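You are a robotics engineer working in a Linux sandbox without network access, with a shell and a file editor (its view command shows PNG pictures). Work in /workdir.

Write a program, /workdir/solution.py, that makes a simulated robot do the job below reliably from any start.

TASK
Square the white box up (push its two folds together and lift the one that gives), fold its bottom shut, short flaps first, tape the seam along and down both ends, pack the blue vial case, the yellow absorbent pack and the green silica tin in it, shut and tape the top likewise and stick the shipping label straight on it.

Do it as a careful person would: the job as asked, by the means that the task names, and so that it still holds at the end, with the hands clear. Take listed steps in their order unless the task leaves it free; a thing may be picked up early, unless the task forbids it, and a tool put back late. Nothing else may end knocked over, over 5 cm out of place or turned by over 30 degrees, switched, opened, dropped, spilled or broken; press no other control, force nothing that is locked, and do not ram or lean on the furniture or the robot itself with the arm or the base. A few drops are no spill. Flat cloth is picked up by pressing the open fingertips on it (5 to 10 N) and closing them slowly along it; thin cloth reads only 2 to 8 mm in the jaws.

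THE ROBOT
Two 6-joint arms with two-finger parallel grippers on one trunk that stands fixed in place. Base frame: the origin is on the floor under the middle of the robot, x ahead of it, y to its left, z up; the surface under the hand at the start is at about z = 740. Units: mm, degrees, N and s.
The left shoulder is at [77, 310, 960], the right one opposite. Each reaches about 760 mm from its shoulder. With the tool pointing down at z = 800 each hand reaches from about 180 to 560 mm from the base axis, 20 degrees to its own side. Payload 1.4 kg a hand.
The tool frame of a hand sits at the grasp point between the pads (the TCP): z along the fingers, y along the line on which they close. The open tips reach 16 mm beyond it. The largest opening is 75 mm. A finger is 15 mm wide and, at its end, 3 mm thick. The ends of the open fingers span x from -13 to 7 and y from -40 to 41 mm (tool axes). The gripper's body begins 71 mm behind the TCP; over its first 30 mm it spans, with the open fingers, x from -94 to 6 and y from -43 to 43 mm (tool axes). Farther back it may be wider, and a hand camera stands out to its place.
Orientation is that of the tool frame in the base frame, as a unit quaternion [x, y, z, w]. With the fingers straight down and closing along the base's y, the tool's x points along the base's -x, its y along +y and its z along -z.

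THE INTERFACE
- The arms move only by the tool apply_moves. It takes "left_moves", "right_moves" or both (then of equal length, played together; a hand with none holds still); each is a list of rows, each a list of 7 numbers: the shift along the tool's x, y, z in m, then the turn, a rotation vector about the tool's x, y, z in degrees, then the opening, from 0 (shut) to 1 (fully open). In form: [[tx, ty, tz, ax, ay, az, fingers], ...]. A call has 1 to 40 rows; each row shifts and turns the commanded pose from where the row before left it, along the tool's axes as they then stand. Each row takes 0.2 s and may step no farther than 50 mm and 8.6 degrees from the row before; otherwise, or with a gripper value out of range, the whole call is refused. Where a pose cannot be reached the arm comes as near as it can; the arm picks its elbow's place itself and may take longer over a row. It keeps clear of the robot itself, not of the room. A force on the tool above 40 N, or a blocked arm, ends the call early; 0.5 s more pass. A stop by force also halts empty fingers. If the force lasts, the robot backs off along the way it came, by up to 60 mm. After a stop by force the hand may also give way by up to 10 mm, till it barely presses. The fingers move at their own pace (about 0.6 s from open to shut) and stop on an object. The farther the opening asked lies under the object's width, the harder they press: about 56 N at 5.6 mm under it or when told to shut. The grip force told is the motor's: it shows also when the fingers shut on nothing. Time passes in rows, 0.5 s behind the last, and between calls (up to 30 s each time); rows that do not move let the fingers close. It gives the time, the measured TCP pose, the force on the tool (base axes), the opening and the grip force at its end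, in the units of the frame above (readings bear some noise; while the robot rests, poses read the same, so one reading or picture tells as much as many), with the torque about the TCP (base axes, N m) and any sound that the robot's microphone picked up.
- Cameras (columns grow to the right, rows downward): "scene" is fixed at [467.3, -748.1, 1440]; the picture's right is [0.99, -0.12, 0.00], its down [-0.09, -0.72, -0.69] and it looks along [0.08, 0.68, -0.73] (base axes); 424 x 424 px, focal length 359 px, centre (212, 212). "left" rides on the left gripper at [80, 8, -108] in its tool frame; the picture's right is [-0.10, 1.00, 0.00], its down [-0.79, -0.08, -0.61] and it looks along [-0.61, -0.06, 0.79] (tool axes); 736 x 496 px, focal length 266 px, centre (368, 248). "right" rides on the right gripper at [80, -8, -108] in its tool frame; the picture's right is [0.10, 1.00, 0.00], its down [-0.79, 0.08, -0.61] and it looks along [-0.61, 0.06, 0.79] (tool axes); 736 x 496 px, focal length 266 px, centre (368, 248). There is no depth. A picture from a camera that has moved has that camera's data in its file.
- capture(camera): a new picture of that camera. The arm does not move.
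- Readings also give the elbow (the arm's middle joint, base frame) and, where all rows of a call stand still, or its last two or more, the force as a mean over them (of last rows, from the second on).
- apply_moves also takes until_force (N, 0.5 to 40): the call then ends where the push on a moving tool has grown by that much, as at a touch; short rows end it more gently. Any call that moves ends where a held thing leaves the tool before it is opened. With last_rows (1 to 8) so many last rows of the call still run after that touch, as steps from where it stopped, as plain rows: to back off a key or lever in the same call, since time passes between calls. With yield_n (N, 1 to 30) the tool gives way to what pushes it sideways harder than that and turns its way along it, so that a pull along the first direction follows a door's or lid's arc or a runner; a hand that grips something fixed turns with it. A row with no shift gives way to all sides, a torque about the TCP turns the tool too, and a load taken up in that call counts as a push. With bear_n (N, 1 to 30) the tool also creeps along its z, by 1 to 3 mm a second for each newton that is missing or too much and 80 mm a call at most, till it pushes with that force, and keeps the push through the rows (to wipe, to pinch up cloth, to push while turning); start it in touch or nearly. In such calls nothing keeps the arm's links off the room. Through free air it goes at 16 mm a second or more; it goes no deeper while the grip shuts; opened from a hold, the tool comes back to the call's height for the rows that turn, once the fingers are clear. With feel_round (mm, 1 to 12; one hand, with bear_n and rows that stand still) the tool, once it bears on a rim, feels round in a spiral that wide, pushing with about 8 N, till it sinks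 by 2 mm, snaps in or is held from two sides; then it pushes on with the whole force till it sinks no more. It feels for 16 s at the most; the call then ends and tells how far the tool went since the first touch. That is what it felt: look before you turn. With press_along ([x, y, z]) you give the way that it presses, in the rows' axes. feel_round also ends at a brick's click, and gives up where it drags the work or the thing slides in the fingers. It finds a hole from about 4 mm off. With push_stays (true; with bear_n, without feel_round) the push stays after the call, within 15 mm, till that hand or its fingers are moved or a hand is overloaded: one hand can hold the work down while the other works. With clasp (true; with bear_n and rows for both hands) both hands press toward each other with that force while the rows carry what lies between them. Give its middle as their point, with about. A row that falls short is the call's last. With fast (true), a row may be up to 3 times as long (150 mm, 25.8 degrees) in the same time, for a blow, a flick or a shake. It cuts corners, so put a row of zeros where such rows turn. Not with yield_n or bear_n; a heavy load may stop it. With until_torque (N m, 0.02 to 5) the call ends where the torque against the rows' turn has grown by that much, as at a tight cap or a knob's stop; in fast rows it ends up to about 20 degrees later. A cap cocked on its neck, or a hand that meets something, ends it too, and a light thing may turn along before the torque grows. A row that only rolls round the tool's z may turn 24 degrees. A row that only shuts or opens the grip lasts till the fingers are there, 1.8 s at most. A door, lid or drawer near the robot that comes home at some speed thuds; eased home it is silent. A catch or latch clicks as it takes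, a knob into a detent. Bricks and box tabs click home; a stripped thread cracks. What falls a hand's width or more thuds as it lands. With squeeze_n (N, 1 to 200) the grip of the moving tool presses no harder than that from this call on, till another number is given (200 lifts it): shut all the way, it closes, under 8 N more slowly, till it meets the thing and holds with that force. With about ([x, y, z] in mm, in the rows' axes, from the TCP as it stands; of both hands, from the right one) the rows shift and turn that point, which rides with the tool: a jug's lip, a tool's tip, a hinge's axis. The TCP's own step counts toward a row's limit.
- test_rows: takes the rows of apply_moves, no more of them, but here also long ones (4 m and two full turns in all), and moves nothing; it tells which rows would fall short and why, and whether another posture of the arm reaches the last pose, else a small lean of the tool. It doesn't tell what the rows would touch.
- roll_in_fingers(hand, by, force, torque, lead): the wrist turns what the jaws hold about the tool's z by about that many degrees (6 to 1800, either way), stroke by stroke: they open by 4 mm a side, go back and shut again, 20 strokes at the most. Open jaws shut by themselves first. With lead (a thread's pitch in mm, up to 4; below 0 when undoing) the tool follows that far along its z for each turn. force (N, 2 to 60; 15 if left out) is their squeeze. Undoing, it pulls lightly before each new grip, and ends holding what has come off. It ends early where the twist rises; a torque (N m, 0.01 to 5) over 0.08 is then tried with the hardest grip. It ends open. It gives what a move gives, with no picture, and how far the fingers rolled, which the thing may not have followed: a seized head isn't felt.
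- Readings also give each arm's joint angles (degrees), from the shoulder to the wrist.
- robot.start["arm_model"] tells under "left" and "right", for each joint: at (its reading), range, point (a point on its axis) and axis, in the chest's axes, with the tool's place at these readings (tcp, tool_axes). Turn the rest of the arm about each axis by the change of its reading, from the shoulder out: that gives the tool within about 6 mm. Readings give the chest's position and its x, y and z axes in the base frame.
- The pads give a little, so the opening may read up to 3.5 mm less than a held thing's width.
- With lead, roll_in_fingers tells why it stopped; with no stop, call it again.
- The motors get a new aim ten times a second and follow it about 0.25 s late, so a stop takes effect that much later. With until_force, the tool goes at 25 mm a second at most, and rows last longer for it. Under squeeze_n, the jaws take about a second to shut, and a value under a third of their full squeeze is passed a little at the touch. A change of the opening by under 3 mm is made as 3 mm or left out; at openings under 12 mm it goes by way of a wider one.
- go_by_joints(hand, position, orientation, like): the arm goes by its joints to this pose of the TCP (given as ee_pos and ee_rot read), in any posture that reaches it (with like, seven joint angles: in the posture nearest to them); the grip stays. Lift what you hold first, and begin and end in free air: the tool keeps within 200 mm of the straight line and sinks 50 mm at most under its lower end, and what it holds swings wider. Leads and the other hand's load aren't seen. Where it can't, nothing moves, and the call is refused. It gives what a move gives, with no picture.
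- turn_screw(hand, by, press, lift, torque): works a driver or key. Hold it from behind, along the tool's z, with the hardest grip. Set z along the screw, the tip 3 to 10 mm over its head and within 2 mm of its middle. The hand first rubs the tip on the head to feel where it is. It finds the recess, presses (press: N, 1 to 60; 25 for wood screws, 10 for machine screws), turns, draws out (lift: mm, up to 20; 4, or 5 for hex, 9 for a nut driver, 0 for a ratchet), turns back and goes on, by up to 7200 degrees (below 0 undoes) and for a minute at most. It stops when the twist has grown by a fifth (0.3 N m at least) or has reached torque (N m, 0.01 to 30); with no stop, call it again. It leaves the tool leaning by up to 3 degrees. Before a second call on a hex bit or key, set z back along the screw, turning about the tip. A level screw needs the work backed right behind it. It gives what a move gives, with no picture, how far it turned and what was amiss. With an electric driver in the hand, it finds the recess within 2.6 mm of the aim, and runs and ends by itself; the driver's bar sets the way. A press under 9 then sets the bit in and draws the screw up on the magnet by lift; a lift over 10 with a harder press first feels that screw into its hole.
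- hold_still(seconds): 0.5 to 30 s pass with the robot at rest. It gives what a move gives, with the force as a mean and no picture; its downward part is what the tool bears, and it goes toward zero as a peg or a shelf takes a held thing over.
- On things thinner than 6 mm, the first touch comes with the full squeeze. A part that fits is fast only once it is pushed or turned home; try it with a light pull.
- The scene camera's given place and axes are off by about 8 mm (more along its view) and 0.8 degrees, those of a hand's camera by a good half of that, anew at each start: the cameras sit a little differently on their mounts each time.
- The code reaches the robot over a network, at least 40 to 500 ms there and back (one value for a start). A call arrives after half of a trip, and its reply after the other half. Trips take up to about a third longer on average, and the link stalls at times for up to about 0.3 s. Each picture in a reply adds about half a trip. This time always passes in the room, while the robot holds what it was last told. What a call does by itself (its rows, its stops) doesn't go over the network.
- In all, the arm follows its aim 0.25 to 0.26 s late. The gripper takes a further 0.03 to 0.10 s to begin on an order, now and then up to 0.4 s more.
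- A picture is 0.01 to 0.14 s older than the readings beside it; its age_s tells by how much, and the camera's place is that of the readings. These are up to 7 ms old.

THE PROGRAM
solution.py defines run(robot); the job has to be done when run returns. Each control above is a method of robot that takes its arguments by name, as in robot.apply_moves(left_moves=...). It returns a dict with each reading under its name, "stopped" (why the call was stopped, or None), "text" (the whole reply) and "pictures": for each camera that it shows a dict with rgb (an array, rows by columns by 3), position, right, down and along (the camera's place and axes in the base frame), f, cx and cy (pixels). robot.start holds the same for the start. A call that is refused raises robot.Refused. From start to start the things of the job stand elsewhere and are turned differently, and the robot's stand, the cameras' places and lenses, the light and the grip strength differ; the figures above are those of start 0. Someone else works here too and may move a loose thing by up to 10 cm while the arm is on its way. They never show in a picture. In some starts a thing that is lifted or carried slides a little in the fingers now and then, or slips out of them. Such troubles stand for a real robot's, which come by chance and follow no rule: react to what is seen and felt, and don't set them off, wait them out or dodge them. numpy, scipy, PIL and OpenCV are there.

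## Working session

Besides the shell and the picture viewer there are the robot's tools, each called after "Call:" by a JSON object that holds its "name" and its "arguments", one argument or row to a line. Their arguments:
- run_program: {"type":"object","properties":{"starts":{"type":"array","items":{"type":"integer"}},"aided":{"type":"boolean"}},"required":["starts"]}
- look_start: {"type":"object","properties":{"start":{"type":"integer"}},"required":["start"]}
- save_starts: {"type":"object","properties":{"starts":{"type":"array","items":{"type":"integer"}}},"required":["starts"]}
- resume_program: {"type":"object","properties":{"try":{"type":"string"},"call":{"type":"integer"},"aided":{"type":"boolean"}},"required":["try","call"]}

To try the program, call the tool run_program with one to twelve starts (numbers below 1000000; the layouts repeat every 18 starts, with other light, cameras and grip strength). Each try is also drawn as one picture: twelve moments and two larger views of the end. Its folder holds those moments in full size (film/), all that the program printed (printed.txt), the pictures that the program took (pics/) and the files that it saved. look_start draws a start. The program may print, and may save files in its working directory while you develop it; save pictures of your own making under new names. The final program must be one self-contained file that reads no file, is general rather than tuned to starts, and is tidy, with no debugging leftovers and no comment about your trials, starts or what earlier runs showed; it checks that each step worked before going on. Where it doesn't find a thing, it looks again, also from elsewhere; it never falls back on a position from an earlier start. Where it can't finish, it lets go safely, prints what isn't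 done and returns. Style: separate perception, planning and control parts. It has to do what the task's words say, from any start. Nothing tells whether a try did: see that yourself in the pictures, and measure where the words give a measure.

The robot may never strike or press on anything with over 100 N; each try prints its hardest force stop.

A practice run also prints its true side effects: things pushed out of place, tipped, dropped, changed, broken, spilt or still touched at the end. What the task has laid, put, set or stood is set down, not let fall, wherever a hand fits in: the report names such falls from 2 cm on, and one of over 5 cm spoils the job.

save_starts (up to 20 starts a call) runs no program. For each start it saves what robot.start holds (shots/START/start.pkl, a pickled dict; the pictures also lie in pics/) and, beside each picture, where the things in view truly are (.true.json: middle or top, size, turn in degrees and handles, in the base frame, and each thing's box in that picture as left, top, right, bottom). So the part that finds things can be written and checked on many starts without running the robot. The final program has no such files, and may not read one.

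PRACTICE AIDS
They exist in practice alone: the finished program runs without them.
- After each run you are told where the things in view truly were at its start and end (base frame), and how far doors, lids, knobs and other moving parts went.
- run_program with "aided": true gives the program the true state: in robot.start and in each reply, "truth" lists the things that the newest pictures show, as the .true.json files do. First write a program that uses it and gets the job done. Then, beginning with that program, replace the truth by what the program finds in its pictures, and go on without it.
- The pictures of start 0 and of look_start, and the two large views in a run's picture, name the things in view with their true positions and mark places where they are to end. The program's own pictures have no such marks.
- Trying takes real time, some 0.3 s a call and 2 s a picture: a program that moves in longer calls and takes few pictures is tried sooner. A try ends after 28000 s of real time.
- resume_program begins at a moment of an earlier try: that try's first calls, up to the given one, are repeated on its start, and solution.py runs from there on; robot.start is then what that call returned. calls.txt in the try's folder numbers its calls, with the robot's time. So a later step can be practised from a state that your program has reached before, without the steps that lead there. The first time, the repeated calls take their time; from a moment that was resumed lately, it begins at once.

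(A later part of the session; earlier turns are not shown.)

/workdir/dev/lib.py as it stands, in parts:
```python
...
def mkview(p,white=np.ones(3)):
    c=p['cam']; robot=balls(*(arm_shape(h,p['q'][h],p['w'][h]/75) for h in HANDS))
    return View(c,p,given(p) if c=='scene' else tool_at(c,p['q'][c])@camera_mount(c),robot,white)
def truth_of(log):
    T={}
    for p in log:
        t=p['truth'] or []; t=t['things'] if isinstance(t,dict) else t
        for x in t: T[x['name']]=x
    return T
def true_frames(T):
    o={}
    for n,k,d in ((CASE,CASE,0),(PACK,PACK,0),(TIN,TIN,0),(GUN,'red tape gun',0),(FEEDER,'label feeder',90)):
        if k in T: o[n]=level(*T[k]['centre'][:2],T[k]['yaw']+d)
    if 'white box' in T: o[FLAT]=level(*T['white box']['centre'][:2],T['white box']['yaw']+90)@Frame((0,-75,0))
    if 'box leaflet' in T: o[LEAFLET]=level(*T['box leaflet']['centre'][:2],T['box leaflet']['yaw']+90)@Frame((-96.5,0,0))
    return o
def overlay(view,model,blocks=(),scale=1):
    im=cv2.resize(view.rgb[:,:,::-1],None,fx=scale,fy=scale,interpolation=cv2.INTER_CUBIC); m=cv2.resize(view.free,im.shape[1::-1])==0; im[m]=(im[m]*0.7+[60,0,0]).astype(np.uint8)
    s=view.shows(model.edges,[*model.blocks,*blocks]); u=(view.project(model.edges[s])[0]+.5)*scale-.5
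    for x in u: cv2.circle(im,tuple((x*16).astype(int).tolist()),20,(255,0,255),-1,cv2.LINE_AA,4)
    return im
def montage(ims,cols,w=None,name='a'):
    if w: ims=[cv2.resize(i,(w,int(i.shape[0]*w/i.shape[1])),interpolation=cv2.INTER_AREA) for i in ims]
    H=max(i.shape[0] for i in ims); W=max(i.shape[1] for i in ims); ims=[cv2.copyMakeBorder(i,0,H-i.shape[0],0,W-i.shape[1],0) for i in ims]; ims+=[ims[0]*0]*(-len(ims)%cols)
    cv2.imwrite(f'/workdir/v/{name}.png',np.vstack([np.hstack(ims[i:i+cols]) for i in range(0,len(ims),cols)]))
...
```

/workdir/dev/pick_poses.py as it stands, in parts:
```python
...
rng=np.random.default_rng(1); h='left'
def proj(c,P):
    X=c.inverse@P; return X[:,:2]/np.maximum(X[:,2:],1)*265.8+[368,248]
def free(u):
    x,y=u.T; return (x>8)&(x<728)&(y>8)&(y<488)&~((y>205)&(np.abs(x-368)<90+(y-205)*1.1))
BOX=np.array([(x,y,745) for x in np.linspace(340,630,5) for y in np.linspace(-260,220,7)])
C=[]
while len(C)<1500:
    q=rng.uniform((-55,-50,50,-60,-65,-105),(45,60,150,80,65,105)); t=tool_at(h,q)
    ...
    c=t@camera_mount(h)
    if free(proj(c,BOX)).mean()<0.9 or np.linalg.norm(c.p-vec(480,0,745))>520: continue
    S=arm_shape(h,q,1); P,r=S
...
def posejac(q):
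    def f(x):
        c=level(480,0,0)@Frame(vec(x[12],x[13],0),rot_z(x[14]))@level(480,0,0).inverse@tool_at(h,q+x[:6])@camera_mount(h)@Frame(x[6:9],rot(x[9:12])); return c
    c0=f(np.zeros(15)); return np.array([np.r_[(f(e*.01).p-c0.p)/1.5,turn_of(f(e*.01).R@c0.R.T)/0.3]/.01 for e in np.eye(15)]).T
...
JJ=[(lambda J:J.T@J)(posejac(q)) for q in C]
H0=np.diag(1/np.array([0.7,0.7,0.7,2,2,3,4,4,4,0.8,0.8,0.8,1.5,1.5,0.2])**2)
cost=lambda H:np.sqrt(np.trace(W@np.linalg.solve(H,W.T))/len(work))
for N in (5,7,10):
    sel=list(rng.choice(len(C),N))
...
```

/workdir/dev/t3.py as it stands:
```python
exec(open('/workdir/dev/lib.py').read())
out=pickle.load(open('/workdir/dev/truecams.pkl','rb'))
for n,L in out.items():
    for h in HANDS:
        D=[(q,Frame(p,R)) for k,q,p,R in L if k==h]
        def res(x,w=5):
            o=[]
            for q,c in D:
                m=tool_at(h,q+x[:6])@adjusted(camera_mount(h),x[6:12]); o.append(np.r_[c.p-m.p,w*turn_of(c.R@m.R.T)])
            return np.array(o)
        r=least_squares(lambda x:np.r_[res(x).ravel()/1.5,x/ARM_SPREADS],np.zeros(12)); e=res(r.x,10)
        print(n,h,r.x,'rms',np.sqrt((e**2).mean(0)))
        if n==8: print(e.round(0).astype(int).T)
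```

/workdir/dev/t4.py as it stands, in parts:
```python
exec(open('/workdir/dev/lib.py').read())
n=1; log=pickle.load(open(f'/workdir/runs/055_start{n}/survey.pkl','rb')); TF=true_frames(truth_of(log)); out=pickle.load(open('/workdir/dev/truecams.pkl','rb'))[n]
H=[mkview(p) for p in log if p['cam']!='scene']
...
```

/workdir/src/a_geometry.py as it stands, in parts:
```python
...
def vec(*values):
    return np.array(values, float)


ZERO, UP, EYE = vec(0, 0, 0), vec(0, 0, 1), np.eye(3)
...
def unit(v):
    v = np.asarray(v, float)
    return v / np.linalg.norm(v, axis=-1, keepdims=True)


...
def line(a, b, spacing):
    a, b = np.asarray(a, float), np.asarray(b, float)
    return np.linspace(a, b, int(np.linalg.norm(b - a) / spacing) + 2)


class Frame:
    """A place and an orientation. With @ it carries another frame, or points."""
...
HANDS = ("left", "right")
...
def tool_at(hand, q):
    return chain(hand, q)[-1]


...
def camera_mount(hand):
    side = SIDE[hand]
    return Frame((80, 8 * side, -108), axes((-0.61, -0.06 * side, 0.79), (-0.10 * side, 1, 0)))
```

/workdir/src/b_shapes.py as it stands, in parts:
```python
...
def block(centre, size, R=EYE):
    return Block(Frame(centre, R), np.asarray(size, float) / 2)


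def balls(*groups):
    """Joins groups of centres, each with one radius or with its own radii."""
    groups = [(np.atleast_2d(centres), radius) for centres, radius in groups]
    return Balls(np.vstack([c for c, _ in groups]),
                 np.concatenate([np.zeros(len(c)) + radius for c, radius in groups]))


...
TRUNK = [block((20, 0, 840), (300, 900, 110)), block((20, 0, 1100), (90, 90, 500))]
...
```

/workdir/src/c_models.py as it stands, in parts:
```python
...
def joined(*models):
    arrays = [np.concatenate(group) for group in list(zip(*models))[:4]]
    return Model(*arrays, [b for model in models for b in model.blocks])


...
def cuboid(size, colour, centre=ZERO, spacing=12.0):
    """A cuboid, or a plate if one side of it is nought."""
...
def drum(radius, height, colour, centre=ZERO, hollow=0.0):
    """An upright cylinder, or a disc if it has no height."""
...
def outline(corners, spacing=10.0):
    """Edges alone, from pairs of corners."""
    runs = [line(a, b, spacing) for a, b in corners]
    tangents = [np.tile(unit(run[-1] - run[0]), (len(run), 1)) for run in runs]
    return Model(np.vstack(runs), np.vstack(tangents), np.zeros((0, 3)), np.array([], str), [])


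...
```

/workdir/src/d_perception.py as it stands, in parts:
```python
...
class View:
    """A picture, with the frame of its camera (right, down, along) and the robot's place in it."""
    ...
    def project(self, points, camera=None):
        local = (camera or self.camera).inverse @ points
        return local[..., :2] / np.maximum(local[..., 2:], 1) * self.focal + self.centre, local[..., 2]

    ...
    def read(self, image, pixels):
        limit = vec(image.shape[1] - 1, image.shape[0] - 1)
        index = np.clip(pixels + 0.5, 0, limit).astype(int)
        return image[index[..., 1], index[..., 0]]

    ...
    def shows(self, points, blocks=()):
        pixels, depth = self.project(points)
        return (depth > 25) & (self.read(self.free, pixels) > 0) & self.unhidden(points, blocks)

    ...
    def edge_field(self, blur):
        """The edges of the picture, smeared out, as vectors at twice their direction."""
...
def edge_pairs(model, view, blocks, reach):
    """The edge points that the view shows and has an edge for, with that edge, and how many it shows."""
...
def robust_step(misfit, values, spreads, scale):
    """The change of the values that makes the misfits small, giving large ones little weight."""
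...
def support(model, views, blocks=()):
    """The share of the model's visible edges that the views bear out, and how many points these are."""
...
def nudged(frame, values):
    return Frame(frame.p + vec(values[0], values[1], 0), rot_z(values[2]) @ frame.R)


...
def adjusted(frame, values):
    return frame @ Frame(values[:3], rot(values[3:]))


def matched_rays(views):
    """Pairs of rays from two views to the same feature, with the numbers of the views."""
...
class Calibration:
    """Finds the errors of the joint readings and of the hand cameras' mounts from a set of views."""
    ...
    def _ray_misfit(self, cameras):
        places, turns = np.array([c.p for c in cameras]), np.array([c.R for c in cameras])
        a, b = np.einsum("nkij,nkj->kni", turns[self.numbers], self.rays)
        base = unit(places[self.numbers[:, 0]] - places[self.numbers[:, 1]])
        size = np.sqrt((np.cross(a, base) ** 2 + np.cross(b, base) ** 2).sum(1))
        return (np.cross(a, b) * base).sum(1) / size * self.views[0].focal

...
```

View /workdir/v/a.png

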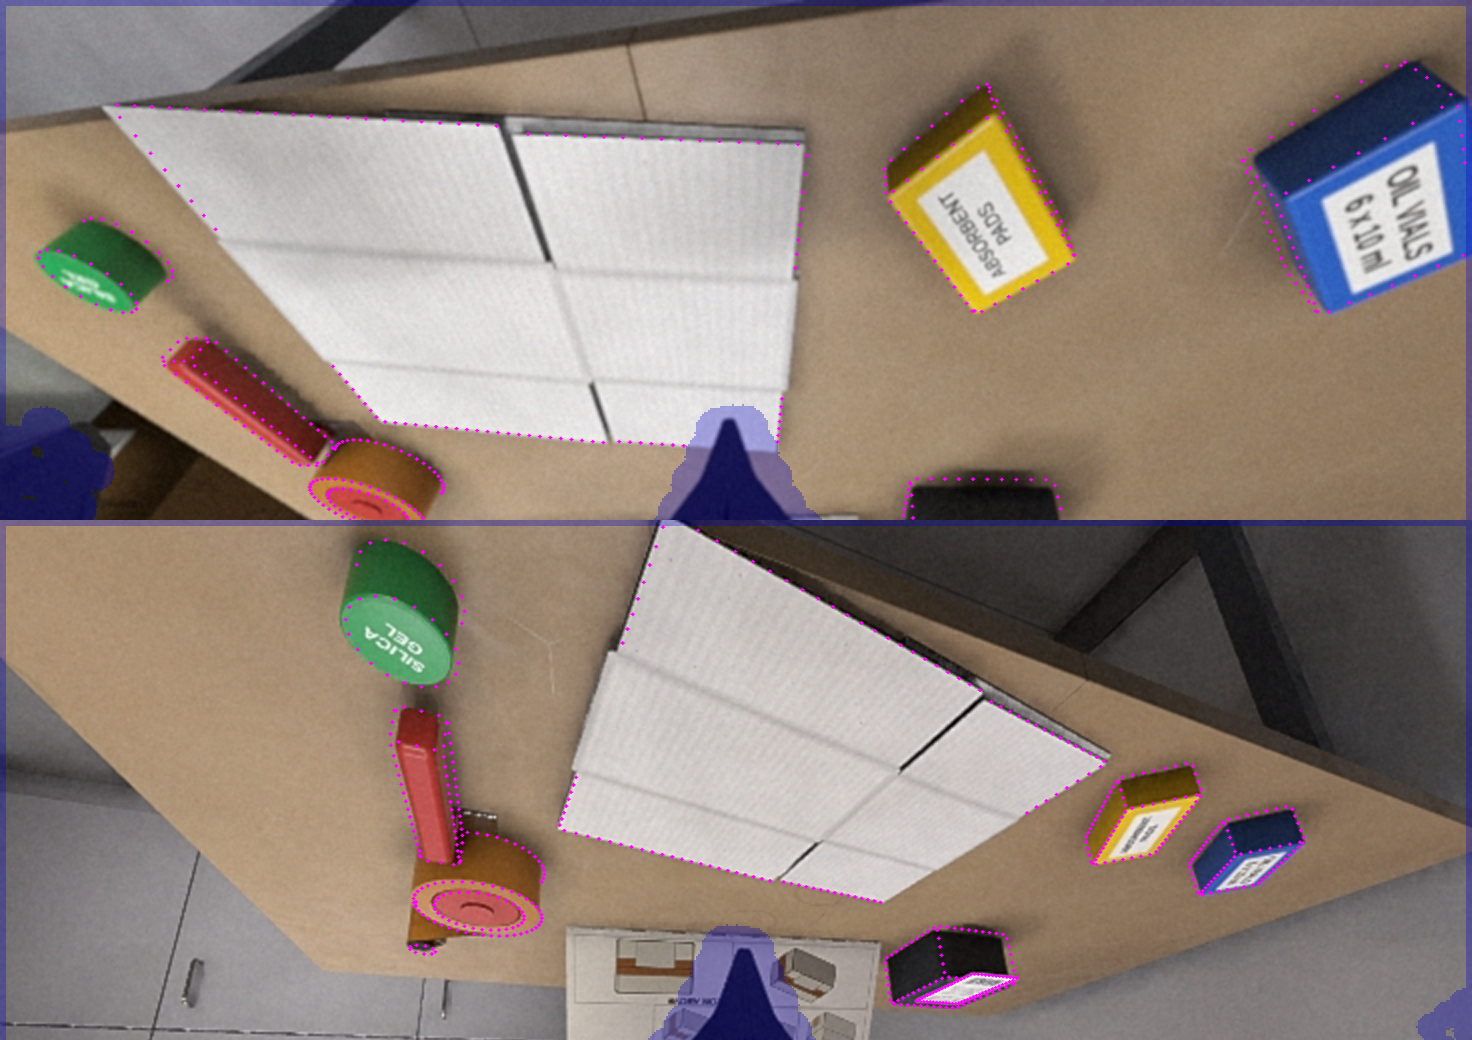

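```bash
cd /workdir; cat > dev/t5.py <<'E'
exec(open('/workdir/dev/lib.py').read())
P0=dict(fx1=126,fx2=122.5,yr=-187,yl=183,z1=13,z2=12,z3=8,hu=-87.5,hv=-18,hw=29,hl=133,hb=26,hh=26,ru=38.5,rv=10,rr=54,rt=53,rb=5,hr=38,ht=54,ou=143.5,ov=-50,ot=55,fl=110,fw=118,fh=72,fc=3,lx=-26,lz=75)
def models(p):
    g=type('o',(),p); c=[]
    for s in (-1,1):
        c+=[((g.fx1*s,-178,g.z1),(g.fx1*s,28,g.z1)),((g.fx2*s,43,g.z2),(g.fx2*s,178,g.z3)),((58*s,g.yr,g.z1),(120*s,g.yr,g.z1)),((56*s,g.yl,g.z3),(118*s,g.yl,g.z3))]
    M=dict(MODELS); M[FLAT]=outline(c,10.3)
    def cub(size,centre,ref):
        m=cuboid(ref,'red',ZERO,9); k=np.array(size,float)/np.maximum(ref,1e-9); o=np.lexsort(m.edges.T)
        return m._replace(edges=(m.edges*k)[o],tangents=m.tangents[o],blocks=[block(ZERO,size)]).at(Frame(centre))
    def dr(r,t,b,u,v,ref):
        m=drum(ref,2*(t!=b),'red'); return m._replace(edges=m.edges*[r/ref,r/ref,(t-b)/2],blocks=drum(r,t-b,'red').blocks).at(Frame((u,v,(t+b)/2)))
    M[GUN]=joined(cub((g.hl,g.hb,g.hh),(g.hu,g.hv,g.hw),(133,26,26)),dr(g.rr,g.rt,g.rb,g.ru,g.rv,54),dr(g.hr,g.ht,g.ht,g.ru,g.rv,38),dr(12,g.ot,g.ot,g.ou,g.ov,12))
    M[FEEDER]=joined(cub((g.fl,g.fw,g.fh),(g.fc,0,g.fh/2),(118,120,72)),cub(LABEL_SIZE,(g.lx,0,g.lz),LABEL_SIZE))
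    return M
K=list(P0); out=pickle.load(open('/workdir/dev/truecams.pkl','rb')); R=[]
for n in (1,8,13,14):
    log=pickle.load(open(f'/workdir/runs/055_start{n}/survey.pkl','rb')); TF=true_frames(truth_of(log)); TF.pop(LEAFLET,0)
    H=[mkview(p) for p in log if p['cam']!='scene']; Q=[p['q'][p['cam']] for p in log if p['cam']!='scene']
    for v,c in zip(H,out[n]): v.camera=Frame(c[2],c[3])
    num,rays=matched_rays(H); cal=Calibration.__new__(Calibration); cal.views=H; cal.numbers=num; cal.rays=rays; y=np.zeros(18+len(K))
    from functools import lru_cache
    @lru_cache(4)
    def build(y):
        y=np.array(y); MM=models({k:P0[k]+d for k,d in zip(K,y[18:])}); return joined(*(MM[k].at(nudged(f,y[3*i:][:3])) for i,(k,f) in enumerate(TF.items())))
    for reach in (7,5,4,3,3,2.5,2.5):
        M=build(tuple(y)); pairs=[edge_pairs(M,v,TRUNK,reach)[:3] for v in H]
        def mis(x):
            C=[adjusted(v.camera,x[6*i:6*i+6]) for i,v in enumerate(H)]; E=build(tuple(y+x[96:])).edges
            return np.concatenate([cal._ray_misfit(C)]+[((v.project(E[i],c)[0]-p)*a).sum(1) for v,c,(i,p,a) in zip(H,C,pairs)])*3
        x=robust_step(mis,np.r_[np.zeros(96),y],np.r_[np.tile([5,5,5,1,1,1],16),[0.1]*18,[3]*len(K)],reach); y=y+x[96:]
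        for i,v in enumerate(H): v.camera=adjusted(v.camera,x[6*i:6*i+6])
    print(n,y[:18],(np.abs(cal._ray_misfit([v.camera for v in H]))<1.5).sum(),support(M,H)); R.append(y[18:]+list(P0.values()))
    out[n]=[(v.name,q,v.camera.p,v.camera.R) for v,q in zip(H,Q)]
pickle.dump(out,open('/workdir/dev/truecams.pkl','wb'))
print('; '.join(f'{k} {r}' for k,r in zip(K,np.array(R).T)))
E
python3 dev/t5.py; python3 dev/t3.py
```

```text
1 [-0.  -0.   0.1  0.1 -0.  -0.1 -0.  -0.1  0.  -0.  -0.  -0.  -0.   0.1 -0.1 -0.   0.   0.1] 3681 (np.float64(0.9246546672247803), 7167)
8 [-0.1  0.1  0.  -0.  -0.  -0.  -0.  -0.   0.  -0.  -0.  -0.   0.  -0.1  0.1  0.1 -0.   0.1] 2793 (np.float64(0.966804293971924), 6055)
13 [-0.   0.   0.  -0.   0.  -0.   0.  -0.1  0.  -0.  -0.   0.   0.   0.  -0.1  0.1  0.  -0.4] 2745 (np.float64(0.9487750556792873), 6735)
14 [-0.   0.   0.  -0.1 -0.  -0.  -0.   0.   0.   0.  -0.  -0.   0.  -0.  -0.1  0.1  0.  -0.3] 4240 (np.float64(0.9213649851632048), 6066)
fx1 [126.9 127.2 126.7 127.9]; fx2 [122.9 123.1 122.7 123.8]; yr [-183.2 -184.5 -181.9 -185.9]; yl [182.9 181.8 183.6 182. ]; z1 [13.  12.5 13.3 12.7]; z2 [12.7 12.3 13.1 12.7]; z3 [7.8 7.4 7.9 8.2]; hu [-89.  -87.1 -87.6 -85.6]; hv [-18.5 -20.2 -17.4 -21.5]; hw [29.1 28.  29.6 27.7]; hl [126.2 128.  129.2 125.9]; hb [21.1 20.6 21.6 21.7]; hh [27.8 28.4 27.5 26.9]; ru [35.7 37.6 36.7 38.6]; rv [8.1 7.1 9.9 5.9]; rr [53.6 54.  53.7 54.1]; rt [53.5 53.3 54.2 54.3]; rb [5.6 5.  6.2 0.7]; hr [37.9 38.  37.9 37.9]; ht [53.8 53.1 54.3 54.5]; ou [141.7 143.8 142.5 144.1]; ov [-52.2 -53.9 -50.7 -52.3]; ot [52.2 54.  54.6 51.4]; fl [106.9 106.9 107.  107.4]; fw [117.4 118.4 117.6 118.6]; fh [72.  74.2 72.6 74.5]; fc [4.4 4.8 5.2 4.6]; lx [-29.5 -25.7 -25.6 -24.7]; lz [75.4 76.5 75.4 77.6]
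1 left [ 0.4 -0.3  0.1 -0.4  1.3  1.4  1.7  5.5 -3.6 -0.2 -0.1 -0.1] rms [1.1 1.8 1.6 1.7 1.2 1.1]
1 right [ 0.8 -0.4  0.2 -0.6  2.  -0.3  0.7  1.9  4.7  0.2 -0.3 -0.4] rms [1.3 1.6 2.1 1.6 1.7 1.5]
8 left [-0.7  0.7 -0.8  1.8 -1.7  2.8 -0.3  3.6  3.8  0.1 -0.4  0. ] rms [1.6 1.5 1.9 3.  1.7 1.3]
[[ 0  1  1  1  0  2  3  0]
 [-2  1 -1 -2 -2  1  1 -1]
 [-2 -2  3  3  0  1  0  0]
 [ 3  4  1 -6 -3 -1  1 -1]
 [-3  0  0  1  2 -1  2 -1]
 [ 2  0 -1  0  2  0  2  0]]
8 right [ -0.2  -0.6   0.8  -1.2  -0.8  -0.    1.    1.2 -12.7  -0.3   0.   -0.1] rms [2.  2.1 2.2 2.3 1.6 1.7]
[[-3 -2 -1  0 -2 -1 -4 -1]
 [ 2  0  0 -5  2  0  0 -1]
 [ 2  3 -3 -1  2 -2 -2  2]
 [ 0  0 -1  4  2 -1 -4  1]
 [-2 -3 -1 -1  0 -1 -1  0]
 [ 3  1  0 -1  0  2 -3 -1]]
13 left [ 0.9  1.1 -0.9  2.3  2.6  2.1  6.4  0.1  6.7  0.2  0.4 -0.2] rms [2.9 3.5 4.2 1.3 2.2 1.6]
13 right [-1.1  0.  -0.1  0.2 -2.7  2.9 -1.8 -1.1 -1.9 -0.2 -0.2  0.3] rms [1.1 1.6 0.9 2.5 1.7 1.9]
14 left [-0.4  0.1 -0.5  0.8 -0.8 -0.   5.   0.7  1.9  0.5 -0.1 -0.6] rms [1.1 1.1 0.8 2.  1.7 1.3]
14 right [ 0.2 -0.6  0.5 -1.5  0.7  0.7 -1.8  1.3 -3.1  0.1  0.2  0.5] rms [2.  2.6 2.5 1.8 1.7 1.2]
```

```bash
cd /workdir; cat > dev/t6.py <<'E'
exec(open('/workdir/dev/lib.py').read())
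np.set_printoptions(precision=2)
out=pickle.load(open('/workdir/dev/truecams.pkl','rb'))
for n in (1,8,13,14):
    log=pickle.load(open(f'/workdir/runs/055_start{n}/survey.pkl','rb'))
    H=[mkview(p) for p in log if p['cam']!='scene']
    for v,c in zip(H,out[n]): v.camera=Frame(c[2],c[3])
    num,rays=matched_rays(H); cal=Calibration.__new__(Calibration); cal.views=H; cal.numbers=num; cal.rays=rays; y=np.zeros(8)
    side=num%2; xy=rays[...,:2]/rays[...,2:]
    for sc in (2,1.5,1,1,1):
        def mis(x):
            C=[adjusted(v.camera,x[6*i:6*i+6]) for i,v in enumerate(H)]; z=(y+x[96:]).reshape(2,4)[side]
            u=(xy-z[...,2:]/266)/(1+z[...,:1]/100); u=u*(1+z[...,1:2]/100*(u**2).sum(2,keepdims=True)); cal.rays=unit(np.concatenate([u,1+0*u[...,:1]],2))
            return cal._ray_misfit(C)*6
        x=robust_step(mis,np.r_[np.zeros(96),y],np.r_[np.tile([3,3,3,1,1,1],16),[3]*8],sc*4); y=y+x[96:]
        for i,v in enumerate(H): v.camera=adjusted(v.camera,x[6*i:6*i+6])
    e=mis(x*0)/6; print(n,'f%,k1%,cx,cy',y,(np.abs(e)<1.5).sum(),np.median(np.abs(e[np.abs(e)<1.5])),[p['age_s'] for p in log[:5]])
E
python3 dev/t6.py
```

```text
1 f%,k1%,cx,cy [ 0.55 -0.38  0.29  0.08  0.3  -0.23 -0.29  0.36] 3688 0.151315419632776 [0.02, 0.026, 0.043, 0.026, 0.045]
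8 f%,k1%,cx,cy [ 0.41 -0.07 -0.13  0.13  0.66 -0.09 -0.79  0.12] 2795 0.13897462698199406 [0.104, 0.102, 0.092, 0.101, 0.089]
13 f%,k1%,cx,cy [ 0.13  0.1   0.37 -0.47  0.78 -0.4  -0.36 -0.1 ] 2755 0.15320029824219888 [0.095, 0.08, 0.097, 0.082, 0.083]
14 f%,k1%,cx,cy [ 0.2  -0.06  0.18 -0.17  0.49 -0.1  -0.79  0.05] 4242 0.15182360641896572 [0.092, 0.082, 0.079, 0.102, 0.095]
```

```bash
cd /workdir; cat > dev/t7.py <<'E'
exec(open('/workdir/dev/lib.py').read())
MT={(1,'left'):(1.7,5.5,-3.6,-0.2,-0.1,-0.1),(1,'right'):(0.7,1.9,4.7,0.2,-0.3,-0.4),(8,'left'):(-0.3,3.6,3.8,0.1,-0.4,0),(8,'right'):(1,1.2,-12.7,-0.3,0,-0.1),(13,'left'):(6.4,0.1,6.7,0.2,0.4,-0.2),(14,'left'):(5,0.7,1.9,0.5,-0.1,-0.6)}
ims=[]
for (n,h),m in MT.items():
    p=pickle.load(open(f'/workdir/shots/{n}/start.pkl','rb'))['pictures'][h]
    v=View(h,p,adjusted(camera_mount(h),np.array(m)),balls((vec(0,0,-500),1)),np.ones(3)); C=[]
    for s in (-1,1):
        k=vec(1,s,1); o=vec(0,37.5,0); C+=[((vec(*a)+o)*k,(vec(*b)+o)*k) for a,b in (((6,3,16),(6,10,-19)),((6,10,-19),(6,19,-45)),((6,0,16),(6,0,-45)),((6,0,16),(-12,0,16)),((-12,0,16),(-33,0,-19)))]
    v.rgb=(255*(v.rgb/255)**0.6).astype(np.uint8); ims.append(overlay(v,outline(C,5),scale=2.5)[490:790,520:1320])
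montage(ims,2)
E
python3 dev/t7.py
```

```text
(no output)
```

View /workdir/v/a.png

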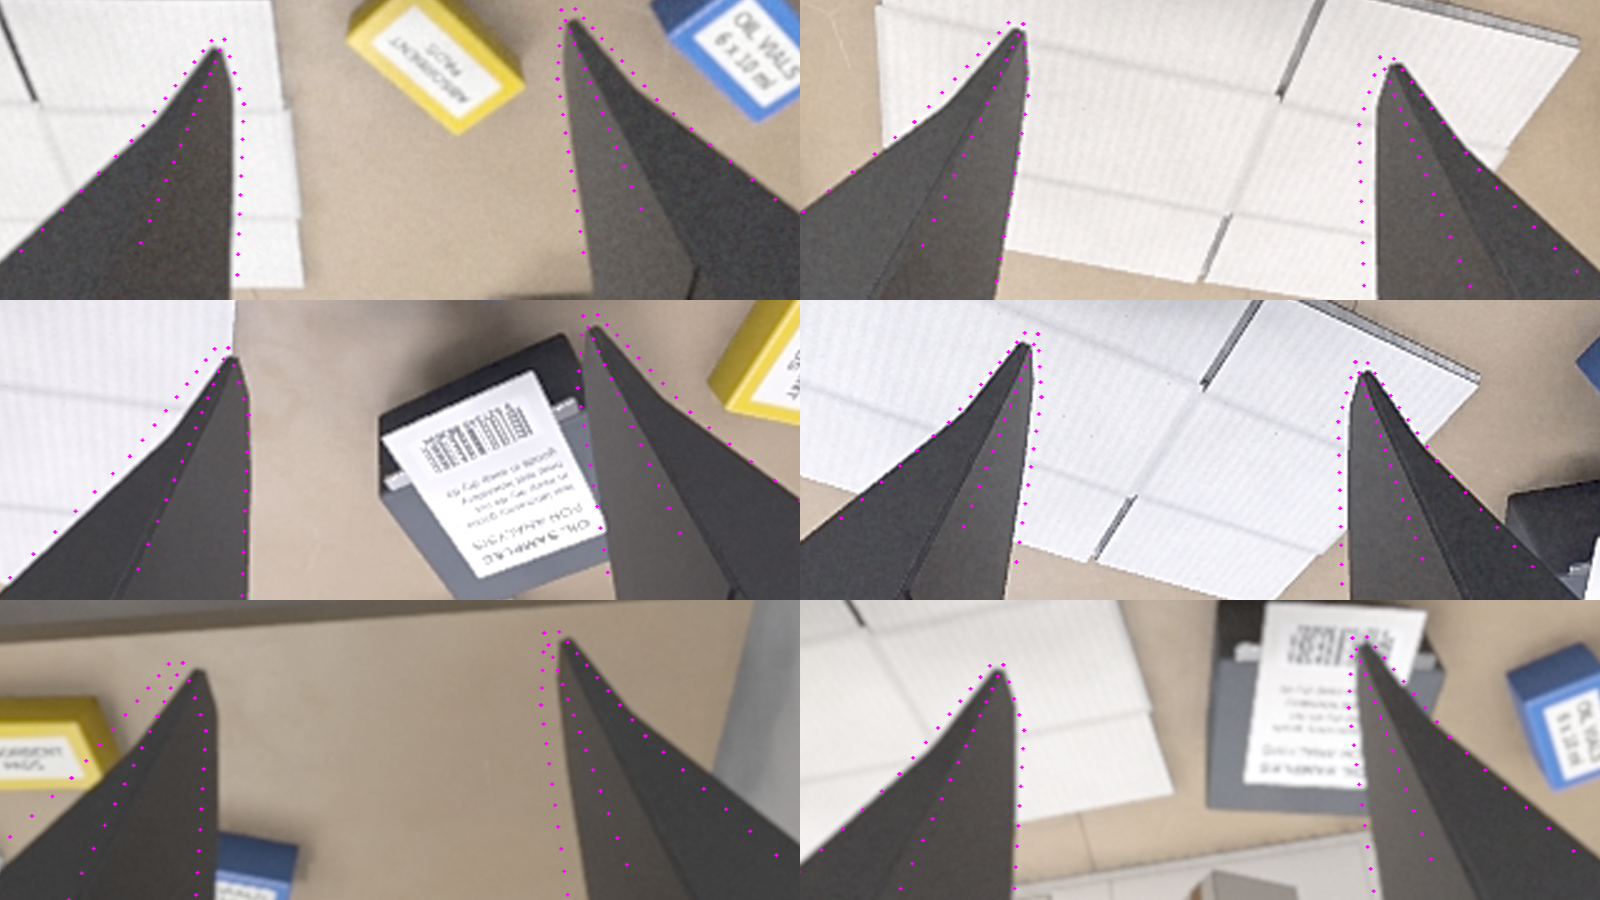

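```bash
cd /workdir; cat > dev/t8.py <<'E'
exec(open('/workdir/dev/lib.py').read())
G0=vec(2.5,9.5,19,0,0,4.5,0)
def fingers(g):
    C=[]
    for s in (-1,1):
        k=vec(1,s,1); o=vec(0,37.5,0); C+=[((vec(*a)+o)*k,(vec(*b)+o)*k) for a,b in (((g[5],g[0],14),(6,g[1],-18)),((6,g[1]+.5,-20),(6,g[2],-45)),((-13,g[3],14),(-33,g[4],-19)),((2,g[6],16),(-10,g[3],16)))]
    m=outline(C,1e9); E=m.edges.reshape(-1,2,3); t=np.linspace(0,1,10)[None,:,None]
    return m._replace(edges=(E[:,:1]+(E[:,1:]-E[:,:1])*t).reshape(-1,3),tangents=np.repeat(m.tangents[::2],10,0))
Vs=[View(h,pickle.load(open(f'/workdir/shots/{n}/start.pkl','rb'))['pictures'][h],camera_mount(h),balls((vec(0,0,-500),1)),np.ones(3)) for n in range(18) for h in HANDS]
X=np.zeros((36,6)); M=fingers(G0); SP=vec(3,3,6,.35,.35,.35)
for i,v in enumerate(Vs):
    T=np.random.default_rng(0).normal(0,1,(600,6))*SP*[1.3,1.3,1.3,0,0,0]; sc=[]
    for x in T:
        c=adjusted(camera_mount(v.name),x); p=v.project(M.edges,c)[0]; a,b=unit(v.project(M.edges+M.tangents,c)[0]-p).T; f=v.read(v.edge_field(2),p); sc.append((f[:,0]*(a*a-b*b)+f[:,1]*2*a*b).sum())
    X[i]=T[np.argmax(sc)]; v.camera=adjusted(camera_mount(v.name),X[i])
g=np.zeros(7)
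for reach in (5,4,3,3,2.5):
    M=fingers(G0+g); pairs=[edge_pairs(M,v,[],reach)[:3] for v in Vs]
    def mis(x):
        E=fingers(G0+g+x[216:]).edges
        return np.concatenate([((v.project(E[i],adjusted(camera_mount(v.name),X[k]+x[6*k:6*k+6]))[0]-p)*a).sum(1) for k,(v,(i,p,a)) in enumerate(zip(Vs,pairs))])*3
    x=robust_step(mis,np.r_[X.ravel(),g],np.r_[np.tile(SP,36),[3]*7],reach); X+=x[:216].reshape(36,6); g+=x[216:]
    for v,x in zip(Vs,X): v.camera=adjusted(camera_mount(v.name),x)
np.set_printoptions(precision=2); print(G0+g,np.median(np.abs(mis(np.zeros(223))))/3,X.mean(0),X.std(0),X[::2].mean(0)); np.set_printoptions(precision=1)
for n in (1,4,8,13,14): print(n,X[2*n],X[2*n+1])
E
python3 dev/t8.py
```

```text
[ 3.57  6.18 17.59  1.23  0.47  1.57  1.36] 0.16698916268908917 [-0.16  3.31 -1.5  -0.06  0.01  0.  ] [1.89 2.41 4.85 0.19 0.2  0.32] [ 0.19  3.71 -1.31 -0.08  0.14  0.16]
1 [ 1.3  6.9 -1.8 -0.3  0.2 -0. ] [-1.1  4.   6.3 -0.1 -0.3 -0.5]
4 [ 1.3  2.6 -6.8  0.2  0.2  0.5] [ 0.5  3.3  2.7 -0.2 -0.2 -0.5]
8 [-2.2  5.7 -0.6 -0.2 -0.  -0.1] [ 0.7  3.4 -9.2 -0.2  0.  -0.1]
13 [3.2 3.2 2.6 0.  0.4 0.3] [-0.4  1.3 -0.6 -0.2 -0.1 -0.3]
14 [ 4.2  2.9  2.5  0.2  0.1 -0.3] [-1.6  2.7  2.6  0.2  0.1  0.2]
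```

```bash
cd /workdir; python3 - <<'E'
import re
s=open('dev/pick_poses.py').read()
s=s.replace("free(proj(c,BOX)).mean()<0.9 or","c.p[2]<1010 or free(proj(c,BOX)).mean()<0.8 or").replace("[0.7,0.7,0.7,2,2,3,4,4,4,0.8,0.8,0.8,1.5,1.5,0.2]","[0.7,0.6,0.6,1.5,2,2.5,1,1,2,0.3,0.3,0.3,3,3,0.4]").replace("len(C)<1500","len(C)<700")
s=s[:s.index('for N in')]+'''
H1=H0+sum((lambda J:J.T@J)(posejac(np.array(q,float))) for q in [(-29,-42,145,18,24,-59),(-53,-42,149,23,-53,20),(-25,15,95,50,0,-25),(14,10,95,58,0,0),(-10,-25,125,45,10,0)])
sel=list(rng.choice(len(C),3))
for it in range(3):
    for k in range(3):
        H=H1+sum(JJ[i] for j,i in enumerate(sel) if j!=k); sel[k]=int(np.argmin([cost(H+J)+9*(i in sel[:k]) for i,J in enumerate(JJ)]))
print(cost(H1),cost(H1+sum(JJ[i] for i in sel)))
for i in sel: print(C[i].round(),tool_at(h,C[i]).p,(tool_at(h,C[i])@camera_mount(h)).p)
'''
exec(s)
E
```

```text
2.8434021720207197 2.287671243861
[ 16.  10. 104.  29.  63.  99.] [ 512.5  295.  1029. ] [ 503.4  429.3 1025.5]
[ 30.  30. 103.  65.  64. -81.] [434.7 321.7 965.3] [ 417.2  385.3 1082.7]
[-55. -15. 111.  78. -19.  98.] [ 271.   164.  1036.1] [ 305.1  184.4 1164.7]
```

```bash
cd /workdir; cat > dev/t9.py <<'E'
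exec(open('/workdir/dev/lib.py').read())
out=pickle.load(open('/workdir/dev/truecams.pkl','rb')); ims=[]
for n in (1,8,13,14):
    log=pickle.load(open(f'/workdir/runs/055_start{n}/survey.pkl','rb')); H=[mkview(p) for p in log if p['cam']!='scene']
    for v,c in zip(H,out[n]): v.camera=Frame(c[2],c[3])
    X,Y=np.mgrid[1000:180:-2,800:-800:-2]; P=np.c_[X.ravel(),Y.ravel(),0*X.ravel()+740]; S=[]
    for v in H:
        c=v.read(v.rgb,v.project(P)[0]).astype(np.float32); c[~v.shows(P)]=np.nan; S.append(c)
    import warnings; warnings.simplefilter('ignore')
    im=np.nan_to_num(np.nanmedian(S,0)).reshape(*X.shape,3)[:,:,::-1].astype(np.uint8).copy()
    for x in range(200,1000,100): cv2.line(im,(0,(1000-x)//2),(800,(1000-x)//2),(0,255,255),1); cv2.putText(im,str(x),(0,(1000-x)//2),0,.4,(255,255,255))
    for y in range(-600,601,200): cv2.line(im,((800-y)//2,0),((800-y)//2,410),(0,255,255),1)
    ims.append(im)
montage(ims,2)
E
python3 dev/t9.py
```

```text
(no output)
```

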